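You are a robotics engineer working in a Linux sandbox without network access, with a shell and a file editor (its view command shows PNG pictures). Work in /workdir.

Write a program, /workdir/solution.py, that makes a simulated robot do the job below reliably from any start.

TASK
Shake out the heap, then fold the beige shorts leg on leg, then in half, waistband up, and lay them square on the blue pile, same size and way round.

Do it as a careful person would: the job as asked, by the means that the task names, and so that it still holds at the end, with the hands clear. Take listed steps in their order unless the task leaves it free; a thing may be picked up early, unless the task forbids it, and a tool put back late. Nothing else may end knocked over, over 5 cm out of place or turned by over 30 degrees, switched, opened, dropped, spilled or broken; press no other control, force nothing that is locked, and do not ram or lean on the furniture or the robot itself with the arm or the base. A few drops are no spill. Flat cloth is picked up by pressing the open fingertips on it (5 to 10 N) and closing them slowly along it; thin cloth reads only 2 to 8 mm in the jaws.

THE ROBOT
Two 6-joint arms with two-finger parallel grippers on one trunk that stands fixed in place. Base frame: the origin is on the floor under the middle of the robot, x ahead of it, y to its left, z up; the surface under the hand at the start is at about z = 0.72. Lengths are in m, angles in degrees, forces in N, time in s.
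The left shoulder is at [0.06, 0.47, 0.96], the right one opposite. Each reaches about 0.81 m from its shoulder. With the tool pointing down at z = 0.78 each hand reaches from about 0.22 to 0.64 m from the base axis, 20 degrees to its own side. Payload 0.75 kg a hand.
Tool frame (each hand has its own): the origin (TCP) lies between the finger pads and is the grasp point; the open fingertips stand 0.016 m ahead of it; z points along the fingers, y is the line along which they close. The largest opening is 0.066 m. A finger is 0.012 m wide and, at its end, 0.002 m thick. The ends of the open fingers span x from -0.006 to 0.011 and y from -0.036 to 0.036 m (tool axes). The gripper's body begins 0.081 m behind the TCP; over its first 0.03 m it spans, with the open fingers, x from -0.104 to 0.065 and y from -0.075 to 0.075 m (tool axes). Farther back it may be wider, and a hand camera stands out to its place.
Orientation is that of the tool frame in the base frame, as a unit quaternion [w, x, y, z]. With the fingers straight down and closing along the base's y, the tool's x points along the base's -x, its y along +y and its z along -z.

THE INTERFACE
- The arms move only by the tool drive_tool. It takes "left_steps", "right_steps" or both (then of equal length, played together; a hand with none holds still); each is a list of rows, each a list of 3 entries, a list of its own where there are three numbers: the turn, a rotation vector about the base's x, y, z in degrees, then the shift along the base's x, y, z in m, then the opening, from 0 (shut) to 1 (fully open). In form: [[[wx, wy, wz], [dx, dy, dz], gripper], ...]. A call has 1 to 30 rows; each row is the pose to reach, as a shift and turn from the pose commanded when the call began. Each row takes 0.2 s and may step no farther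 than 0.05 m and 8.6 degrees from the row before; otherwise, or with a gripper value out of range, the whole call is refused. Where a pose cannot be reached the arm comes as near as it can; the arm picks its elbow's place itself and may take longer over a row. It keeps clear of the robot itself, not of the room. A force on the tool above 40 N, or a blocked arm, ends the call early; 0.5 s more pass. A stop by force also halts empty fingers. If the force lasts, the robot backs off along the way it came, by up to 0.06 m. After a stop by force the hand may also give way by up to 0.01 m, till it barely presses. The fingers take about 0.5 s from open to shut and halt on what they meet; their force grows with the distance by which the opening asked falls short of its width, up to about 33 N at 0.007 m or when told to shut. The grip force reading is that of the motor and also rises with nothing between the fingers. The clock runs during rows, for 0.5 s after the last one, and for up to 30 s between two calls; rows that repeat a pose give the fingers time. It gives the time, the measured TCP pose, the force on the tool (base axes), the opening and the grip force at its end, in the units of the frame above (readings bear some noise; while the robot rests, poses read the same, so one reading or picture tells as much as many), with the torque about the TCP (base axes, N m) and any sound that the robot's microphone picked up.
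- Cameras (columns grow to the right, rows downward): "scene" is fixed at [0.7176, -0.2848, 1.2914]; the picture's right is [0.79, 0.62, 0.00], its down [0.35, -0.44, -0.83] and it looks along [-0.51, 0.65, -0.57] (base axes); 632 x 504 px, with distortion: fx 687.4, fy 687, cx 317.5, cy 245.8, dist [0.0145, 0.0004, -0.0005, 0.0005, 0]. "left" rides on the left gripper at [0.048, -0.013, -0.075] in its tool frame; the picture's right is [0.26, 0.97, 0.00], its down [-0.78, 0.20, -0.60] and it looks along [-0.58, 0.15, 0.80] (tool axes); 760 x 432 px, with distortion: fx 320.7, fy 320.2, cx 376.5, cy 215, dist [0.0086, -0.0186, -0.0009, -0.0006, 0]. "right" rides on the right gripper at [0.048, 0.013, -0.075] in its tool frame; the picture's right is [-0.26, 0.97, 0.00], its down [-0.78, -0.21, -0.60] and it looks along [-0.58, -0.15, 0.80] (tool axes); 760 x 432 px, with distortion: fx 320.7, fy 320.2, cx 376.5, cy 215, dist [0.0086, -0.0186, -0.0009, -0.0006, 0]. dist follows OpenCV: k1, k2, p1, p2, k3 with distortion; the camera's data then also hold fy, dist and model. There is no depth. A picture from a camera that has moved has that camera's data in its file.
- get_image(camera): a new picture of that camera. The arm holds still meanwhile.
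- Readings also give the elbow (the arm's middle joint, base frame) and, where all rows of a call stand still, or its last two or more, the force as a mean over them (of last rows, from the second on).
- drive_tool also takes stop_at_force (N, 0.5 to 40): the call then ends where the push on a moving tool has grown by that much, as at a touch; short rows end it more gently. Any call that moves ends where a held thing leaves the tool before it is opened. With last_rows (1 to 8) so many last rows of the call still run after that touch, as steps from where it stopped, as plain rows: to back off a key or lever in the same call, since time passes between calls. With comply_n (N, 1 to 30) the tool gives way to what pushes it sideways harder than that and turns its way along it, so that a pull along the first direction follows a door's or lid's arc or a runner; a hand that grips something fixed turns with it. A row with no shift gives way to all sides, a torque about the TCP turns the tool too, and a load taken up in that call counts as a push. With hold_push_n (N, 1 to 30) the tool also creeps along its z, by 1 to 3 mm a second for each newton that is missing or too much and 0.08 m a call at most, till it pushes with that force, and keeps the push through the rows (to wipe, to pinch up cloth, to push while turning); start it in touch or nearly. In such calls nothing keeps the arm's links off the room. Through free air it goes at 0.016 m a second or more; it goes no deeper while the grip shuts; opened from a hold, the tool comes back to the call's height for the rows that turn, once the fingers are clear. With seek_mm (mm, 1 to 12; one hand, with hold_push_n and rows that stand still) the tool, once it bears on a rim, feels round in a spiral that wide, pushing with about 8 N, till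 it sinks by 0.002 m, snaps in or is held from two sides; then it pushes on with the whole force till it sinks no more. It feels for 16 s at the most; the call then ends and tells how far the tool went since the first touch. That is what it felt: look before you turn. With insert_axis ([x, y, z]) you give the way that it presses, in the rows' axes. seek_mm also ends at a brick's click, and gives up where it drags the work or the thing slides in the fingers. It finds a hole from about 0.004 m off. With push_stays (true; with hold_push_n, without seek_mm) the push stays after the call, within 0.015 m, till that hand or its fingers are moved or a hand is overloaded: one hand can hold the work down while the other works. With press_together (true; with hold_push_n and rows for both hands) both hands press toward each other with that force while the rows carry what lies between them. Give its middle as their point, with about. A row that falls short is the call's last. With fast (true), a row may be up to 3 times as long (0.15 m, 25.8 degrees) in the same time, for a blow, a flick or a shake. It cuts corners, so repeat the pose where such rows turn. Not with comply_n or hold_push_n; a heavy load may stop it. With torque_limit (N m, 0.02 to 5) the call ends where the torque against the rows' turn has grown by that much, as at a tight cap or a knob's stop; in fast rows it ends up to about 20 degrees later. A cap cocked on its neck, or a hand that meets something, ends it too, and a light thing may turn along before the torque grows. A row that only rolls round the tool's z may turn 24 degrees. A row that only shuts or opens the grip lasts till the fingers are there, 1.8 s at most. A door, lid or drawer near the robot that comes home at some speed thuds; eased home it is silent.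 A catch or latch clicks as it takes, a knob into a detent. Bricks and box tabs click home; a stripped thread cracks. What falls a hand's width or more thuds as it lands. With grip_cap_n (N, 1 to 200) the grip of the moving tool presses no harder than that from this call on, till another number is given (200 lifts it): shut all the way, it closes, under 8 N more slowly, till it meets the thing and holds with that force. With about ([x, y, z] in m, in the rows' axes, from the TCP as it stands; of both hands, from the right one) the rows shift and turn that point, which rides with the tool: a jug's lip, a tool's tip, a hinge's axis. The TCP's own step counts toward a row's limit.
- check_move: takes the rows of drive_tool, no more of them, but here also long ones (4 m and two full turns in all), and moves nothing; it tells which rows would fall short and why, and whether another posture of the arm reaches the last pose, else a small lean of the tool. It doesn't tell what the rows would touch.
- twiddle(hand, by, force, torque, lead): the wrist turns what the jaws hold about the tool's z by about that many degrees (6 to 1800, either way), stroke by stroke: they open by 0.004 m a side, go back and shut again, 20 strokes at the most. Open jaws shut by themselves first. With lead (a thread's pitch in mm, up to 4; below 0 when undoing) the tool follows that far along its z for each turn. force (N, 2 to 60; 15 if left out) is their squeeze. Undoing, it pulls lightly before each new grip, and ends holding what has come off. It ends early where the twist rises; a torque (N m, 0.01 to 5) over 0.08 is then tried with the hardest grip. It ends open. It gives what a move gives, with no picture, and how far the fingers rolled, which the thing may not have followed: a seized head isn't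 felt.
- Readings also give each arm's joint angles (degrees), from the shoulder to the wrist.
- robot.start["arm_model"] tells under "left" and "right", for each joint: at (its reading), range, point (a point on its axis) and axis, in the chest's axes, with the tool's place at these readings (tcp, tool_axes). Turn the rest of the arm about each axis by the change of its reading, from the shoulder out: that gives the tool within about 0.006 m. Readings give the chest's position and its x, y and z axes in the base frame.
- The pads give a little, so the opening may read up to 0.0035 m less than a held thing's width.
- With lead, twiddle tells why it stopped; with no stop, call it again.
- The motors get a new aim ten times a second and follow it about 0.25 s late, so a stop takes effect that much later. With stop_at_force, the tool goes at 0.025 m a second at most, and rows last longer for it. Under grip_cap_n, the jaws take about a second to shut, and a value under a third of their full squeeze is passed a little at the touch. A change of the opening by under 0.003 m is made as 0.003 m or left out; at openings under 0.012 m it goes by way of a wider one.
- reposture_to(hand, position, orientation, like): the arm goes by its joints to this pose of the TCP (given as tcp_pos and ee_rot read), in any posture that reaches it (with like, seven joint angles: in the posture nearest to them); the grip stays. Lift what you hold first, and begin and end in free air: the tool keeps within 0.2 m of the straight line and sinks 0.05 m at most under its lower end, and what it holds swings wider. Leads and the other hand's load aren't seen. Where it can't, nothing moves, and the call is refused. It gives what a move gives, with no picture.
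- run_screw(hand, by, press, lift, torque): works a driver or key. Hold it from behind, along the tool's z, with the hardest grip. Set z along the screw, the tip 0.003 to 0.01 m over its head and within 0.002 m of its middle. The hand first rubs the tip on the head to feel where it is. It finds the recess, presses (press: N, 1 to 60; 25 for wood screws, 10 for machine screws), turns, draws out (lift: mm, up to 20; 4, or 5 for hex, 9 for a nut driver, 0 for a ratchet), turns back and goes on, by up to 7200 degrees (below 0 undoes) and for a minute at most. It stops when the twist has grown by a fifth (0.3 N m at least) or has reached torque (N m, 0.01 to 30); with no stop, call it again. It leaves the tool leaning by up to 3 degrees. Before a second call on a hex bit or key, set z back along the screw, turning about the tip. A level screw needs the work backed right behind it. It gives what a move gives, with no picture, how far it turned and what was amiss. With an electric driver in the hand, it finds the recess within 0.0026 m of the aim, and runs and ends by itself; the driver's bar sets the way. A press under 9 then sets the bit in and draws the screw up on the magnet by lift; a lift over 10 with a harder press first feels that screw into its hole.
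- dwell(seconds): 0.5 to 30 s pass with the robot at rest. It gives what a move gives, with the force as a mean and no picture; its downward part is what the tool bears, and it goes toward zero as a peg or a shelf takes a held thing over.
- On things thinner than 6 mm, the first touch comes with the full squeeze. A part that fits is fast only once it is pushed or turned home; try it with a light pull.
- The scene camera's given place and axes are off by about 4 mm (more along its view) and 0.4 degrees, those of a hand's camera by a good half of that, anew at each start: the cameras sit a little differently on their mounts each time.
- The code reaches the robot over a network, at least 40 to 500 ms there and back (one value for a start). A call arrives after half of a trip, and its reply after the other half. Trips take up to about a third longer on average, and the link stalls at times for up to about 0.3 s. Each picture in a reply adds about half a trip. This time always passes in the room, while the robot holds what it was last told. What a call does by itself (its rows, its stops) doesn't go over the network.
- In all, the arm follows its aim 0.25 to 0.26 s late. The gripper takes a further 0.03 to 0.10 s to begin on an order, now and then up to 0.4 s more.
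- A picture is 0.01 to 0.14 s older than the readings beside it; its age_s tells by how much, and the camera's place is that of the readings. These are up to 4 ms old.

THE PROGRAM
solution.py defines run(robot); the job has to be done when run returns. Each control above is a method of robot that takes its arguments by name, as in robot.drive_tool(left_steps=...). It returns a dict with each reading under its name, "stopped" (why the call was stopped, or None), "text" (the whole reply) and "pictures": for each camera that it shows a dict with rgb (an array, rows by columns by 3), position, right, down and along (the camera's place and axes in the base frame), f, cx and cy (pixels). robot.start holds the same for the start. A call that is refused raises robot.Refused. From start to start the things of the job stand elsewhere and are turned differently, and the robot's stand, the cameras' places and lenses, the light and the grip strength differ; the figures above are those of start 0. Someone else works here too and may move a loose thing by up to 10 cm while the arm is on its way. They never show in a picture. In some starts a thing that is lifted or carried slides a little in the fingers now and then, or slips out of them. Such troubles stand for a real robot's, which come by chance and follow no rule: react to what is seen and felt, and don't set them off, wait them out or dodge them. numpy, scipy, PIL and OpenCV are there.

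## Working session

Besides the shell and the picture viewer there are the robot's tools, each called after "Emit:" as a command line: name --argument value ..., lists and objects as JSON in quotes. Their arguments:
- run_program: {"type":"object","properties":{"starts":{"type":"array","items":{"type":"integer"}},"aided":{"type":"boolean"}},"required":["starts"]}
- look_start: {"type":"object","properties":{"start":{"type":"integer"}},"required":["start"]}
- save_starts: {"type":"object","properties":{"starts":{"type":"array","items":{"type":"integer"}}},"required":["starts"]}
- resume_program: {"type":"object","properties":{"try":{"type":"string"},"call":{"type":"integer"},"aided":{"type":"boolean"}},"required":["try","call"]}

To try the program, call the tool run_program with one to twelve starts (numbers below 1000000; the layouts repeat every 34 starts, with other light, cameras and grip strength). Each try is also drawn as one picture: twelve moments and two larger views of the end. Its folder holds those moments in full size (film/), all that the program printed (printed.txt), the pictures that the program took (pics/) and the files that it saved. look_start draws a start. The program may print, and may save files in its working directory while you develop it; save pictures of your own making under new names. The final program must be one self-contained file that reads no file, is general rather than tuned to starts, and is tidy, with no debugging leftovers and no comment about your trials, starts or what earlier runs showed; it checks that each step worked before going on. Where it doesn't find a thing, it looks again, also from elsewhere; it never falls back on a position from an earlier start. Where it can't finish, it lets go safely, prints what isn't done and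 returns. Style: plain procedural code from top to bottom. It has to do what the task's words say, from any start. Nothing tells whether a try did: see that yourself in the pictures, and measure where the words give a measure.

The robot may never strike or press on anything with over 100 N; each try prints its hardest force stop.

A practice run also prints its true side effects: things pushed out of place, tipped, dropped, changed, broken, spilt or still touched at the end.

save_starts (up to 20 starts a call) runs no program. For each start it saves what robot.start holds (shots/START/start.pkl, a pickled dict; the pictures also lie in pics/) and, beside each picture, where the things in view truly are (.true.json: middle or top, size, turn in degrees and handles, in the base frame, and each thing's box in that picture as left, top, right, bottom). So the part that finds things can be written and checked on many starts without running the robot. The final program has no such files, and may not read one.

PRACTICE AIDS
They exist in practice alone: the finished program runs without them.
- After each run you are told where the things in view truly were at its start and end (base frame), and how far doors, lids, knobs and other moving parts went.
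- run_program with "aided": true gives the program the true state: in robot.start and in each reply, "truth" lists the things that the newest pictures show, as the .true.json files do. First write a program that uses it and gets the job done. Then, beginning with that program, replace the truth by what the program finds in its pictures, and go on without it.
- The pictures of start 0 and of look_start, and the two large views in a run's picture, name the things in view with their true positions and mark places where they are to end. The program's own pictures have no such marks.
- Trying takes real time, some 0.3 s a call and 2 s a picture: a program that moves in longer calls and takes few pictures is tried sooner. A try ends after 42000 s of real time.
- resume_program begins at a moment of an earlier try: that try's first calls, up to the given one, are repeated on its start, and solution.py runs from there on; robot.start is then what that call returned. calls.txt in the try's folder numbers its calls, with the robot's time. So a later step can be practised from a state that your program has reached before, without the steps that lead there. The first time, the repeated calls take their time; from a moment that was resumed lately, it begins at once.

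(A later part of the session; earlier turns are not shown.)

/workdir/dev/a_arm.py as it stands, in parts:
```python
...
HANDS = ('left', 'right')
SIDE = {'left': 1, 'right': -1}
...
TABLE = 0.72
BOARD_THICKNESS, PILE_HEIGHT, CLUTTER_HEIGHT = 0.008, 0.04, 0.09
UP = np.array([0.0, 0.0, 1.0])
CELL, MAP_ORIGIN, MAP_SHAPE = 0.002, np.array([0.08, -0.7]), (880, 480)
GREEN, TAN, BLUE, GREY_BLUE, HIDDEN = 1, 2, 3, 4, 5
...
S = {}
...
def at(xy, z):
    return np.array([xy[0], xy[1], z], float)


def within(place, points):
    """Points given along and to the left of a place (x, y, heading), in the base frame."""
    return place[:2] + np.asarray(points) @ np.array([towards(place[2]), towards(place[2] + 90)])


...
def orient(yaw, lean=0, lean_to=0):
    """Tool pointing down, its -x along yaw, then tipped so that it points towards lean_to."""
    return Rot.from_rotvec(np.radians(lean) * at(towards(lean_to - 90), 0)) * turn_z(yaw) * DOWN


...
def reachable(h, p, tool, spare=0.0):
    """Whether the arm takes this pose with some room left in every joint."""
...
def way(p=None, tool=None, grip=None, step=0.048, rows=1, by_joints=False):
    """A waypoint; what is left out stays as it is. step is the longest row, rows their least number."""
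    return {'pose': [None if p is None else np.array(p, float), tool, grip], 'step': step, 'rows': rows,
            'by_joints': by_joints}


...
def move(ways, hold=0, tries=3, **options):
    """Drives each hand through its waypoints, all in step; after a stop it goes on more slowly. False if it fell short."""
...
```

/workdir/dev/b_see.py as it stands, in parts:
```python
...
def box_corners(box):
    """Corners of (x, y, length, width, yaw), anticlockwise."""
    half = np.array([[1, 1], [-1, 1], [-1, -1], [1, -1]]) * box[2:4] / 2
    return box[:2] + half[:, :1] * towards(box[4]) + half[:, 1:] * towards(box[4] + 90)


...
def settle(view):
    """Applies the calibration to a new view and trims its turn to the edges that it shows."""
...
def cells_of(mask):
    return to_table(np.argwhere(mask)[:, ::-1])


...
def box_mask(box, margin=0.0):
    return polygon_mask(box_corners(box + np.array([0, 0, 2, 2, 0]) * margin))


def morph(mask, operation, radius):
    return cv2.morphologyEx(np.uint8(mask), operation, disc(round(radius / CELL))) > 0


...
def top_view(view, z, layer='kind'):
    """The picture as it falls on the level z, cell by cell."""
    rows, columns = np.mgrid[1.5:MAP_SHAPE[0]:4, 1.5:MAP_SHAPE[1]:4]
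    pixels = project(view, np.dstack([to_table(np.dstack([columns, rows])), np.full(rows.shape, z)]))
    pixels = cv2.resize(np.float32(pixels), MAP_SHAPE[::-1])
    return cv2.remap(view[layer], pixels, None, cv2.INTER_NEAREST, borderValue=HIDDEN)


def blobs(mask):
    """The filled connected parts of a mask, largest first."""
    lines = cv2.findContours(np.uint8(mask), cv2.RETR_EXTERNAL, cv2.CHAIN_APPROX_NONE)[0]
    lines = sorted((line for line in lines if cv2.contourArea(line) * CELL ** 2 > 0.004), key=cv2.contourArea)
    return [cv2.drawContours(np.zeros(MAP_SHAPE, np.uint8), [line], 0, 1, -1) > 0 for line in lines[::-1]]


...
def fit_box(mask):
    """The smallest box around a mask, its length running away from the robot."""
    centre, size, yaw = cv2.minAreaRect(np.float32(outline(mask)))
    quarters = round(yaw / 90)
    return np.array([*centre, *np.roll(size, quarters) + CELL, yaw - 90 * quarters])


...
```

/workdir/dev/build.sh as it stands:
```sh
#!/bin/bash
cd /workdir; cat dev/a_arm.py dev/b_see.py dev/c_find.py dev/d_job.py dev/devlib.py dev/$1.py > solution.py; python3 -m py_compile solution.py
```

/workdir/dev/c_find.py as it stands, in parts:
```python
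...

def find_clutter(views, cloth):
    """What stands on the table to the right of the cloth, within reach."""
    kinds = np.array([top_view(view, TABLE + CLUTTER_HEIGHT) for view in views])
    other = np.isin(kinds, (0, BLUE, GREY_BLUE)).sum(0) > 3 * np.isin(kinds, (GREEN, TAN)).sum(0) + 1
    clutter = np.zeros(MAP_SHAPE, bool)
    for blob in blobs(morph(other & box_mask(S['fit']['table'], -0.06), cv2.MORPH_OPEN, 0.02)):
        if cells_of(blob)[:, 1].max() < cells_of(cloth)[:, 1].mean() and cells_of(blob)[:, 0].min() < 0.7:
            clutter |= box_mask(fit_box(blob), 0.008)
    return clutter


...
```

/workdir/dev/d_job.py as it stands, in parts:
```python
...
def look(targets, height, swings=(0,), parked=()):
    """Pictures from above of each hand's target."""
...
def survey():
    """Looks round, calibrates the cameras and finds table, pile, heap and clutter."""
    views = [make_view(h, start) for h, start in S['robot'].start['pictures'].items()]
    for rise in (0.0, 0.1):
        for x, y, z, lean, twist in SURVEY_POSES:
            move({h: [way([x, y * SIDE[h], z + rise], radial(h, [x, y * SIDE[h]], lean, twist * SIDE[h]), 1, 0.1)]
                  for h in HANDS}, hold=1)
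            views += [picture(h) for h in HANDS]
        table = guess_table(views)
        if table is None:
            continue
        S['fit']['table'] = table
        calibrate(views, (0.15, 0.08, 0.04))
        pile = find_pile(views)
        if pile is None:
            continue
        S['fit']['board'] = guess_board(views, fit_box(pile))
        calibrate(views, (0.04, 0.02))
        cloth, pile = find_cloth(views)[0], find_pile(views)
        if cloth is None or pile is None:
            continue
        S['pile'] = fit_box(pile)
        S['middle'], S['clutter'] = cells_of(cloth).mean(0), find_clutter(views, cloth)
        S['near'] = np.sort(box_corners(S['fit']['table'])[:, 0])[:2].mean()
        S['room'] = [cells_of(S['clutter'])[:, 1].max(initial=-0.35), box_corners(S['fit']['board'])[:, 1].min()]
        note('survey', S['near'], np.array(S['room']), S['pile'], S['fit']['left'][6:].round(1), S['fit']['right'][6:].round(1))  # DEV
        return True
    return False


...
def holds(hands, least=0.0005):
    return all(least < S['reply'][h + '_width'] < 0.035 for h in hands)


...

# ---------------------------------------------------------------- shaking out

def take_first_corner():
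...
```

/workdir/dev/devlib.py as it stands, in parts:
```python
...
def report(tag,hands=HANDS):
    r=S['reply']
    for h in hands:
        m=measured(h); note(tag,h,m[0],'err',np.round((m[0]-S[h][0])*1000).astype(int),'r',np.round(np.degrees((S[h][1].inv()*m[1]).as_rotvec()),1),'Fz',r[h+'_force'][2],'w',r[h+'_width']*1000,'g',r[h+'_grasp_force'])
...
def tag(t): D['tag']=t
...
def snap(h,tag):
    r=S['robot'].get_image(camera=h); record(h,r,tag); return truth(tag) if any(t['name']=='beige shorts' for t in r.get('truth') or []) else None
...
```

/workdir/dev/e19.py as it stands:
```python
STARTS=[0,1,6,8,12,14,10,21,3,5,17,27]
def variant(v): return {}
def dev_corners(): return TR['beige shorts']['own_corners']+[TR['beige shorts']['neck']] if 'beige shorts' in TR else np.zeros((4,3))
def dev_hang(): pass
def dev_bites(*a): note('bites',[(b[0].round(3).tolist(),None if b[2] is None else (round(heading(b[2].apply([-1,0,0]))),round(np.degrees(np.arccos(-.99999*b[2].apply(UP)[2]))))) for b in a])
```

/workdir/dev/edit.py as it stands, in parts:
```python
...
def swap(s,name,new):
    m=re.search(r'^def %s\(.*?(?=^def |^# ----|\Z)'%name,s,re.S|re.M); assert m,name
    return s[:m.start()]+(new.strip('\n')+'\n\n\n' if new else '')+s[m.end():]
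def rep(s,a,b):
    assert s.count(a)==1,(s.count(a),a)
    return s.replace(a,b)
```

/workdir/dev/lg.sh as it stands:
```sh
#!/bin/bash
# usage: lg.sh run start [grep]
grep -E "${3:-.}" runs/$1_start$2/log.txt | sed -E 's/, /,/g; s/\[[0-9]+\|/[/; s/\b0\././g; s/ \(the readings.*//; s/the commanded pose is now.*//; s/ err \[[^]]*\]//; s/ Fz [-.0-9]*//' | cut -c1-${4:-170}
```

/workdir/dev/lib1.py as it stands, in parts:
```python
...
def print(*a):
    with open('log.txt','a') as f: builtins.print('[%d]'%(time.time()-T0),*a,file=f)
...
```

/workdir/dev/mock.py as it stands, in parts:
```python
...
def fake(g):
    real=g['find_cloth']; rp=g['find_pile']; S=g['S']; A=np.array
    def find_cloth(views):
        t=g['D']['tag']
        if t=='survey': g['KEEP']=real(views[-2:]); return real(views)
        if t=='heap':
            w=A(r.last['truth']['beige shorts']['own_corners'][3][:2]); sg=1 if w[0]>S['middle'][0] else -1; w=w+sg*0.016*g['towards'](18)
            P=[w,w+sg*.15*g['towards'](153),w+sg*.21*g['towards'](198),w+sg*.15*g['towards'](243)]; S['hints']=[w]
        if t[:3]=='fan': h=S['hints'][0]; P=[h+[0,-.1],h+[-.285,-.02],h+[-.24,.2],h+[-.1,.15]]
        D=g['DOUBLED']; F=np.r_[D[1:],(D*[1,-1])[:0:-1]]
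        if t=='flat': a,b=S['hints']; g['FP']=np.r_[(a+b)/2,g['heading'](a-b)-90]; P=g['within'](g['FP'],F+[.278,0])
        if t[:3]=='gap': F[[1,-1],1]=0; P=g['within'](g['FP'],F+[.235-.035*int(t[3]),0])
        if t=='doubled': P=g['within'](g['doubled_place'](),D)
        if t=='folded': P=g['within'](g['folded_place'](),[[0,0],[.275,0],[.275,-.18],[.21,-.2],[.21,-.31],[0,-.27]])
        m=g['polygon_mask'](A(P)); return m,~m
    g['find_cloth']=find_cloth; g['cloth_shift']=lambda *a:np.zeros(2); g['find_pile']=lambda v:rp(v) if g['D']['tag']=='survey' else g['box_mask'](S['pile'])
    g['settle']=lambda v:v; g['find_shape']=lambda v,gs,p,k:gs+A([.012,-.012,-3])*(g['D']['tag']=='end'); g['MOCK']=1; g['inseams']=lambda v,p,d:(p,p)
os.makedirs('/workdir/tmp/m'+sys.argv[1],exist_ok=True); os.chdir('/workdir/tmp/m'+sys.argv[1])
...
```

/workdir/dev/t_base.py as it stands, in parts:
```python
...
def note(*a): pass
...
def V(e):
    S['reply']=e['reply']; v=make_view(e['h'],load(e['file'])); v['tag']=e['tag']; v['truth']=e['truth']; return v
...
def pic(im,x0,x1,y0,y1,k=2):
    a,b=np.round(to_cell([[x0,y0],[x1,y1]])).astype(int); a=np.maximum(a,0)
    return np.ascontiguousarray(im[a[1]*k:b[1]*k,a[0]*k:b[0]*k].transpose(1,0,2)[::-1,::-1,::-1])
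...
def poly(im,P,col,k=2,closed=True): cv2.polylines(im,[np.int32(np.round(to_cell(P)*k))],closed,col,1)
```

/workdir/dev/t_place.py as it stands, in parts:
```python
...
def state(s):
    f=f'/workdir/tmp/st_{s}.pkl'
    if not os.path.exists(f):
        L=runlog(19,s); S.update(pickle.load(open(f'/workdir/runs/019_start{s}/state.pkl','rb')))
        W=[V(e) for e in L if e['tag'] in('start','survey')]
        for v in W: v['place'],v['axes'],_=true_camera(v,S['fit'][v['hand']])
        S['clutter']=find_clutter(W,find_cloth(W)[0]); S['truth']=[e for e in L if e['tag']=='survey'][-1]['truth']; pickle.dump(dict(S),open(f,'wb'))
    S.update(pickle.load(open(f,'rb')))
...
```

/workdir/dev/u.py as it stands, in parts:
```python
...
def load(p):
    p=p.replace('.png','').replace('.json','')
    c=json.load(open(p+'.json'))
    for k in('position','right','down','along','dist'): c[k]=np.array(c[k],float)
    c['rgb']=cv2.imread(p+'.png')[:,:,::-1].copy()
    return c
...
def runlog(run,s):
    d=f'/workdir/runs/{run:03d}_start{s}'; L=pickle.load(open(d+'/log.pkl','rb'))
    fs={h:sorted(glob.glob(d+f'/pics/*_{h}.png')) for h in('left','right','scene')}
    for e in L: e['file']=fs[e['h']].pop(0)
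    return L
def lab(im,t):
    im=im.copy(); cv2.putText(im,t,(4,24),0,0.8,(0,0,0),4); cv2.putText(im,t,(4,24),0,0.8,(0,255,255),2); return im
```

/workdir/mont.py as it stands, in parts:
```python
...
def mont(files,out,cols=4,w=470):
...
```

View /workdir/tmp/b.png

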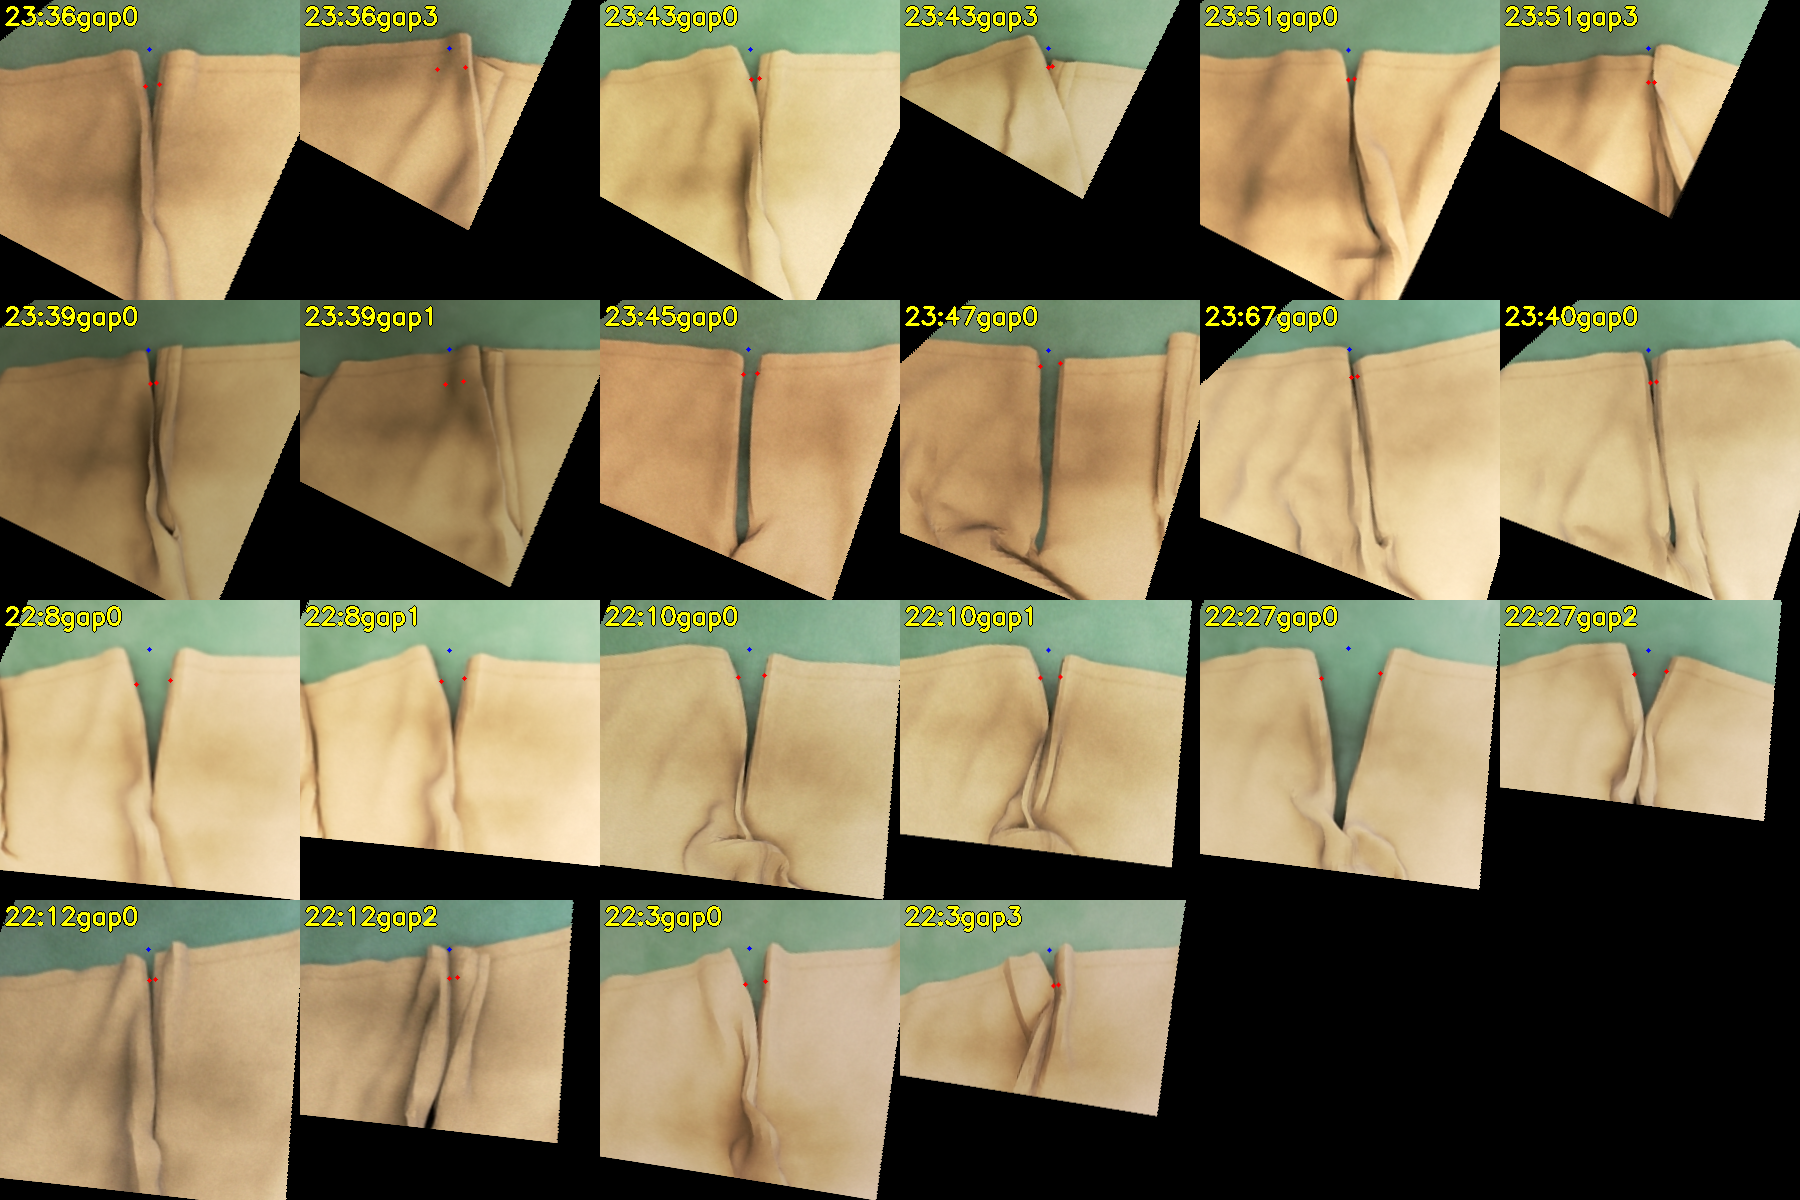

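View /workdir/tmp/a.png

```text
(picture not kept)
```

```bash
cd /workdir; for s in 43 45 47 67 51 39; do echo == $s; dev/lg.sh 023 $s "] pile" 125 | sed "s/{'name.*'centre'//; s/'size.*//"; dev/lg.sh 023 $s "towed|stacked" 200 | sed -n '5,7p'; done; dev/lg.sh 023 47 "track|no tool|flat" 120 | grep -v TRUTH | sed -n '3,7p'
```

```text
== 43
[162.8] pile [.458,.418,.274,.308,9.8] : [.46,.416,.752],
[210.4] towed .004 aim [.346,.494,4.991] hand [.345,.496,.8] seen [.472,.398,1.991] grip [-.123,.102]
[211.8] towed .01 aim [.314,.495,8.51] hand [.315,.494,.802] seen [.446,.405,6.51] grip [-.121,.103]
[221.2] stacked [-.015,-.014,-3.289] .026
== 45
[157.6] pile [.396,.519,.278,.308,-1.081] : [.388,.517,.752],
[208.1] towed .002 aim [.295,.62,-3.278] hand [.296,.621,.801] seen [.405,.501,-5.278] grip [-.12,.11]
[209.7] towed .006 aim [.275,.63,-2.025] hand [.276,.63,.802] seen [.394,.512,-1.025] grip [-.12,.116]
[219.9] stacked [-.014,-.005,-1.944] .019
== 47
[127.5] pile [.494,.536,.278,.31,-1.123] : [.493,.538,.752],
[173.6] towed .001 aim [.386,.639,-2.718] hand [.388,.639,.799] seen [.504,.516,-4.718] grip [-.126,.113]
[174.6] towed .006 aim [.367,.651,-2.014] hand [.366,.651,.798] seen [.488,.529,-1.014] grip [-.124,.12]
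[183.4] stacked [-.012,-.009,-2.891] .02
== 67
[138.7] pile [.433,.575,.279,.311,6.992] : [.429,.571,.752],
[182.3] towed .001 aim [.31,.646,7.363] hand [.309,.646,.8] seen [.451,.558,6.363] grip [-.131,.103]
[183.5] towed .003 aim [.289,.661,6.708] hand [.29,.661,.8] seen [.424,.567,3.708] grip [-.128,.102]
[192.7] stacked [-.009,-.008,-1.284] .014
== 51
[195.0] pile [.384,.392,.276,.309,-11.31] : [.387,.389,.752],
[269.4] towed .004 aim [.308,.498,-14.654] hand [.309,.498,.802] seen [.386,.368,-17.654] grip [-.112,.101]
[271.6] towed .012 aim [.286,.511,-12.882] hand [.285,.513,.803] seen [.377,.384,-13.882] grip [-.12,.103]
[283.3] stacked [-.015,-.009,-1.572] .017
== 39
[206.7] pile [.442,.374,.276,.308,-21.329] : [.441,.371,.752],
[266.7] towed .004 aim [.388,.496,-24.671] hand [.387,.497,.813] seen [.441,.36,-24.671] grip [-.105,.102]
[268.7] towed .007 aim [.378,.508,-22.565] hand [.377,.508,.813] seen [.438,.365,-23.565] grip [-.112,.107]
[279.7] stacked [-.01,-.008,-1.236] .015
[71.5] flat [.237,.316] [.29,-.051] .371 .906
[76.2] track [4.0,.0] .444
[79.1] flat [.24,.315] [.289,-.051] .368 .9
[82.4] track [2.0,.0] .928
[101.7] track [-2.0,.0] .916
```

```bash
cd /workdir/dev; cat > t_bask.py <<'E'
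from t_base import *
ims=[]
for rs in sys.argv[1].split(','):
    run,s=map(int,rs.split(':')); L=runlog(run,s); S.update(pickle.load(open(f'/workdir/runs/{run:03d}_start{s}/state.pkl','rb')))
    E=[e for e in L if e['tag'] in('survey',)]; W=[settle(V(e)) for e in E]; b=E[-1]['truth']['work basket']; B=np.r_[b['centre'][:2],.29,.22,b['yaw']]
    kinds=np.array([top_view(v,.81) for v in W]); m=box_mask(B,-.01); k=kinds[:,m]; k=k[k!=HIDDEN]; print(rs,(np.bincount(k,minlength=5)/len(k)).round(2),end='; ')
    n=np.maximum((kinds!=HIDDEN).sum(0),1); im=np.uint8(255*np.dstack([(kinds==0).sum(0)/n,(kinds==GREEN).sum(0)/n,np.isin(kinds,(BLUE,GREY_BLUE)).sum(0)/n])); im=cv2.resize(im,None,fx=2,fy=2); poly(im,box_corners(B),(255,255,0)); poly(im,box_corners(S['fit']['table']),(255,255,255))
    ims.append(lab(cv2.resize(pic(im,.3,1.0,-.7,.1),(400,350)),rs))
mont(ims,'/workdir/tmp/a.png',6,300)
E
python3 t_bask.py 23:36,23:41,23:43,23:45,23:47,23:54,23:56,23:63,23:67,23:40,23:51,23:39,22:0,22:1,22:8,22:12,22:14,22:21
```

```text
Traceback (most recent call last):
  File "/workdir/dev/t_bask.py", line 5, in <module>
    E=[e for e in L if e['tag'] in('survey',)]; W=[settle(V(e)) for e in E]; b=E[-1]['truth']['work basket']; B=np.r_[b['centre'][:2],.29,.22,b['yaw']]
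                                                                               ~~~~~~~~~~~~~~^^^^^^^^^^^^^^^
KeyError: 'work basket'
```

View /workdir/tmp/a.png

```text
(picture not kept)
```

```bash
cd /workdir/dev; sed -i "s/b=E\[-1\]\['truth'\]\['work basket'\];/b=L[-1]['truth'].get('work basket',dict(centre=[.6,-.35],yaw=0));/" t_bask.py; python3 t_bask.py 23:36,23:41,23:43,23:45,23:47,23:54,23:56,23:63,23:67,23:40,23:51,23:39,22:0,22:1,22:8,22:12,22:14,22:21
```

```text
23:36 [0.02 0.   0.   0.   0.98]; 23:41 [0.01 0.   0.   0.   0.99]; 23:43 [0.02 0.   0.   0.   0.98]; 23:45 [0.15 0.   0.   0.   0.85]; 23:47 [0.06 0.21 0.04 0.   0.69]; 23:54 [0.05 0.   0.   0.   0.95]; 23:56 [0.11 0.   0.   0.   0.89]; 23:63 [0.08 0.   0.   0.   0.92]; 23:67 [0.03 0.15 0.04 0.   0.78]; 23:40 [0.01 0.   0.   0.   0.99]; 23:51 [0.04 0.   0.   0.   0.96]; 23:39 [0.1 0.  0.  0.  0.9]; 22:0 [0.12 0.02 0.   0.   0.86]; 22:1 [0.07 0.   0.   0.   0.93]; 22:8 [0.01 0.   0.   0.   0.99]; 22:12 [0.06 0.   0.   0.   0.94]; 22:14 [0.1 0.  0.  0.  0.9]; 22:21 [0.13 0.   0.   0.   0.87]; 
```

View /workdir/tmp/a.png

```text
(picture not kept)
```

```bash
cd /workdir/dev; python3 - <<'E'
import pickle,glob,numpy as np
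for f in sorted(glob.glob('/workdir/runs/0[12]*/log.pkl')):
    try: L=pickle.load(open(f,'rb'))
    except Exception: continue
    for name in('work basket','pile board'):
        last=None
        for e in L:
            b=e.get('truth',{}).get(name)
            if b:
                if last and np.linalg.norm(np.subtract(b['centre'],last[0]['centre']))>.015: print(f[14:-8],name,last[1],'->',e['tag'],int(e['t']),np.round(np.subtract(b['centre'],last[0]['centre'])[:2],3),b['yaw']-last[0]['yaw'])
                last=b,(e['tag'],int(e['t']))
E
cat ../runs/022_start6/printed.txt | head; python3 -c "
import pickle
L=pickle.load(open('/workdir/runs/023_start47/log.pkl','rb')); print(L[-1]['truth'].keys()); print(L[-1]['truth']['work basket'])"; cd ..; dev/lg.sh 023 47 "laid|hung" 150; dev/lg.sh 023 67 "laid" 150;  dev/lg.sh 023 40 "laid" 150
```

```text
023_start47 work basket ('doubled', 131) -> hover 136 [ 0.076 -0.012] -16.0
023_start67 work basket ('doubled', 142) -> hover 147 [ 0.073 -0.006] -14.0
Not done: dev stop.
dict_keys(['beige shorts', 'work basket', 'folded blue shorts', 'pile board', 'pressing cloth'])
{'name': 'work basket', 'centre': [0.706, -0.229, 0.765], 'size': [0.29, 0.22, 0.09], 'yaw': -20.0, 'tilt': 0, 'foot_top_z': [0.72, 0.81]}
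[115.4] hung left [.342,.262,1.179] r [.3,-1.8,.6] w 3.5 g 14.5
[115.4] hung right [.407,-.122,1.174] r [-1.5,-1.6,-.1] w 5.1 g 13.5
[120.0] laid left [.533,.295,.757] r [.0,-1.4,1.1] w 3.5 g 14.0
[120.0] laid right [.587,-.087,.837] r [-2.4,-2.1,-.2] w 5.1 g 14.2
[150.9] hung left [.634,.203,1.166] r [-.9,.1,.0] w 5.5 g 12.8
[150.9] hung right [.466,.036,1.162] r [-1.2,.6,.4] w 6.6 g 20.6
[131.5] laid left [.511,.323,.757] r [.3,-1.9,.1] w 4.1 g 15.3
[131.5] laid right [.604,-.061,.838] r [-3.3,-1.9,-.3] w 5.4 g 14.5
[139.3] laid left [.502,.354,.757] r [.4,-1.8,.1] w 4.5 g 15.0
[139.3] laid right [.592,-.026,.837] r [-2.9,-1.6,-.3] w 5.3 g 14.5
```

```bash
cd /workdir; python3 - <<'E'
import sys; sys.path.insert(0,'dev')
from edit import *
s=open('dev/c_find.py').read()
s=swap(s,'find_clutter','''def find_basket(views):
    """A box around the grey basket, or None; its footprint is grey both at its foot and at its rim."""
    kinds = np.array([top_view(view, TABLE + height) for view in views for height in (0.008, BASKET_HEIGHT)])
    grey = np.isin(kinds, (BLUE, GREY_BLUE)).sum(0) > 6 * np.isin(kinds, (GREEN, TAN)).sum(0) + 0.3 * (kinds == 0).sum(0)
    grey &= box_mask(S['fit']['table'], 0.01) & ~box_mask(S['fit']['board'], 0.08)
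    found = [blob for blob in blobs(morph(morph(grey, cv2.MORPH_CLOSE, 0.006), cv2.MORPH_OPEN, 0.014))
             if cells_of(blob)[:, 1].max() < S['fit']['board'][1]]
    return fit_box(found[0]) if found else None
''')
open('dev/c_find.py','w').write(s)
s=open('dev/a_arm.py').read()
s=s.replace('CLUTTER_HEIGHT','BASKET_HEIGHT')
open('dev/a_arm.py','w').write(s)
s=open('dev/d_job.py').read()
s=s.replace('CLUTTER_HEIGHT','BASKET_HEIGHT')
s=rep(s,"""        S['middle'], S['clutter'] = cells_of(cloth).mean(0), find_clutter(views, cloth)
""","""        S['middle'], S['basket'] = cells_of(cloth).mean(0), find_basket(views)
        S['clutter'] = np.zeros(MAP_SHAPE, bool) if S['basket'] is None else box_mask(S['basket'], 0.008)
""")
s=rep(s,'''# ---------------------------------------------------------------- shaking out
''','''# ---------------------------------------------------------------- making room

def see_basket(xy):
    """Looks for the basket about xy; whether it was seen whole."""
    tag('basket')  # DEV
    for height, swing in ((0.5, 0), (0.58, 30), (0.58, -20)):
        box = find_basket(look({'right': xy}, height, (swing,)))
        note('basket', box, TR.get('work basket'))  # DEV
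        if box is not None and np.abs(box - S['basket'])[2:4].max() < 0.03:
            S['basket'][[0, 1, 4]], S['clutter'] = box[[0, 1, 4]], box_mask(box, 0.008)
            return True
    return False


def wall_pose(place):
    """The pose in which the right hand holds the near end of the basket's right wall when the basket is at place."""
    p = at(within(place, [0.05, 0] - S['basket'][2:4] / 2), TABLE + BASKET_HEIGHT - 0.014)
    tools = [orient(place[2], lean, place[2]) for lean in sorted(range(0, 57, 2), key=lambda lean: abs(lean - 32))]
    return p, next((tool for tool in tools if reachable('right', p, tool, 0.008)), tools[0])


def slide_basket(goal):
    """The right hand slides the basket to the place goal; whether it was seen there."""
    for _ in range(3):
        poses = [wall_pose(place) for place in np.linspace(S['basket'][[0, 1, 4]], goal, 5)]
        p, tool = poses[0]
        move({'right': [way(p + 0.1 * UP, tool, 1, 0.11, by_joints=True), way(p + 0.05 * UP), way(p, rows=2)]})
        move({'right': [way(grip=0, rows=4)]}, hold=1, grip_cap_n=WALL_GRIP)
        report('wall', ['right'])  # DEV
        held = holds(['right'])
        if held:
            move({'right': [way(*pose, step=0.03) for pose in poses[1:]]})
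            report('slid', ['right']); snap('scene', 'slid'); snap('right', 'slid')  # DEV
        p, tool = S['right'][:2]
        move({'right': [way(grip=0.7, rows=3), way(p + 0.06 * (UP - tool.apply(UP)), rows=3)]}, grip_cap_n=200)
        if not see_basket(goal[:2] if held else S['basket'][:2]):
            return False
        if np.linalg.norm(S['basket'][:2] - goal[:2]) < 0.025 and abs(S['basket'][4] - goal[2]) < 12:
            return True
    return False


def far_corner():
    """The place in the table's far right corner where the basket is out of the way."""
    table = S['fit']['table']
    return np.r_[within(table[[0, 1, 4]], ((table - S['basket'])[2:4] / 2 - 0.012) * [1, -1]), table[4]]


# ---------------------------------------------------------------- shaking out
''')
open('dev/d_job.py','w').write(s)
E
cat dev/e19.py > dev/e20.py; cat >> dev/e20.py <<'E'
def variant(v): return dict(WALL_GRIP=(8,14,25)[v%3])
def probe():
    for h,y,z,yaw,lean,to in [('left',y,z,yaw,l,180) for y in(.14,.22,.28) for z,yaw,l in((.744,90,0),(.744,-90,0),(.744,-90,20),(.8,-90,0),(.86,-90,0))]+[('right',y,z,yaw,l,to) for y in(-.22,-.12,.04) for z,yaw,l,to in((.744,90,0,0),(.744,90,20,180),(.736,0,0,0),(.85,0,0,0),(.85,0,20,180),(.85,0,36,75),(.9,0,0,0))]:
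        R=orient(yaw,lean,to); p0,R0=S['sent'][h][:2]; xs=np.arange(.32,.1,-.01)
        try: r=S['robot'].check_move(**{h+'_steps':[[np.degrees((R*R0.inv()).as_rotvec()).tolist(),(np.array([x,y,z])-p0).tolist(),0.] for x in xs]}); note('probe',h,y,z,yaw,lean,to,r['text'][:330].replace('\n',' '))
        except Exception as e: note('probe',h,y,z,yaw,'EXC',e)
def do_job():
    if not survey(): return 'survey'
    note('basket0',S['basket'],TR.get('work basket')); home=S['basket'][[0,1,4]]
    note('goal',far_corner()); a=slide_basket(far_corner()); b=slide_basket(home); print(a,b,WALL_GRIP)
    if D['v']%4==0:
        move({h:[way([.36,.25*SIDE[h],.95],orient(0),1,.1,by_joints=True) if h=='right' else way([.45,.5,.95],orient(0),1,.1,by_joints=True)] for h in HANDS}); probe()
E
dev/build.sh e20; cd dev; cat > t_b2.py <<'E'
from t_base import *
for rs in sys.argv[1].split(','):
    run,s=map(int,rs.split(':')); L=runlog(run,s); S.update(pickle.load(open(f'/workdir/runs/{run:03d}_start{s}/state.pkl','rb')))
    E=[e for e in L if e['tag'] in('survey','start')]; W=[settle(V(e)) for e in E]; b=next(e['truth']['work basket'] for e in L if 'work basket' in e['truth']); B=np.r_[b['centre'][:2],.29,.22,b['yaw']]
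    print(rs,((find_basket(W)-B)*([1000]*4+[1])).round().astype(int).tolist(),end='; ')
E
python3 t_b2.py 23:36,23:41,23:43,23:45,23:47,23:54,23:56,23:63,23:67,23:40,23:51,23:39,22:0,22:1,22:8,22:12,22:14,22:21; sed -i "s/    g\['settle'\]=lambda v:v;/    rb=g['find_basket']\n    def fb(v):\n        if g['D']['tag']=='survey': return rb(v)\n        b=S['basket'].copy(); b[[0,1,4]]=sys._getframe(2).f_locals.get('goal',b[[0,1,4]]); return b\n    g['find_basket']=fb\n&/" mock.py; cd ..; python3 dev/mock.py 6 21 12 17 2>&1 | cut -c1-200
```

```text
23:36 [5, -3, -9, 4, 1]; 23:41 [7, -5, -6, -8, 3]; 23:43 [1, -16, -8, -31, 0]; 23:45 [7, -1, -4, -5, 0]; 23:47 [2, -5, -7, -11, 0]; 23:54 [13, -14, -3, -29, 1]; 23:56 [12, -5, -17, -9, -1]; 23:63 [2, -5, -10, -36, 1]; 23:67 [7, -2, -8, -2, -1]; 23:40 [5, 2, -6, -15, -1]; 23:51 [5, -9, -9, -23, 0]; 23:39 [4, -3, -17, -1, 0]; 22:0 [-3, -3, -7, -12, 0]; 22:1 [6, -7, -17, -11, -1]; 22:8 [-3, -11, -9, -19, 0]; 22:12 [6, 5, -11, -7, 1]; 22:14 [11, -3, -6, -20, 3]; 22:21 [4, -3, -5, -38, 3];    compute 3.0 survey
6 t 11.9 survey clutter right [ 0.48 -0.19  0.82]
6 t 14.8 survey clutter right [ 0.48 -0.19  0.8 ]
6 t 16.5 survey clutter right [ 0.5 -0.2  0.8]
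6 t 25.3 basket clutter right [ 0.7  -0.3   0.82]
6 t 28.8 basket clutter right [ 0.7 -0.3  0.8]
6 t 30.5 basket clutter right [ 0.68 -0.29  0.8 ]
True True 25
6 time 43 basket
   compute 3.1 survey
21 t 11.9 survey clutter right [ 0.46 -0.29  0.82]
21 t 14.8 survey clutter right [ 0.46 -0.29  0.79]
21 t 16.5 survey clutter right [ 0.48 -0.3   0.79]
21 t 24.5 basket clutter right [ 0.69 -0.35  0.81]
21 t 28.0 basket clutter right [ 0.69 -0.35  0.79]
21 t 29.7 basket clutter right [ 0.66 -0.34  0.79]
True True 25
21 time 39 basket
   compute 3.0 survey
12 t 11.9 survey clutter right [ 0.54 -0.39  0.82]
12 t 14.8 survey clutter right [ 0.54 -0.39  0.8 ]
12 t 16.5 survey clutter right [ 0.57 -0.41  0.8 ]
12 t 24.5 basket clutter right [ 0.74 -0.5   0.82]
12 t 28.0 basket clutter right [ 0.74 -0.5   0.8 ]
12 t 29.7 basket clutter right [ 0.72 -0.49  0.8 ]
True True 25
12 time 41 basket
   compute 3.0 survey
17 t 11.9 survey clutter right [ 0.62 -0.52  0.82]
17 t 15.0 survey clutter right [ 0.62 -0.52  0.8 ]
17 t 23.9 basket clutter right [ 0.74 -0.56  0.82]
17 t 27.4 basket clutter right [ 0.74 -0.56  0.8 ]
17 t 29.1 basket clutter right [ 0.71 -0.55  0.8 ]
True True 25
17 time 39 basket
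```

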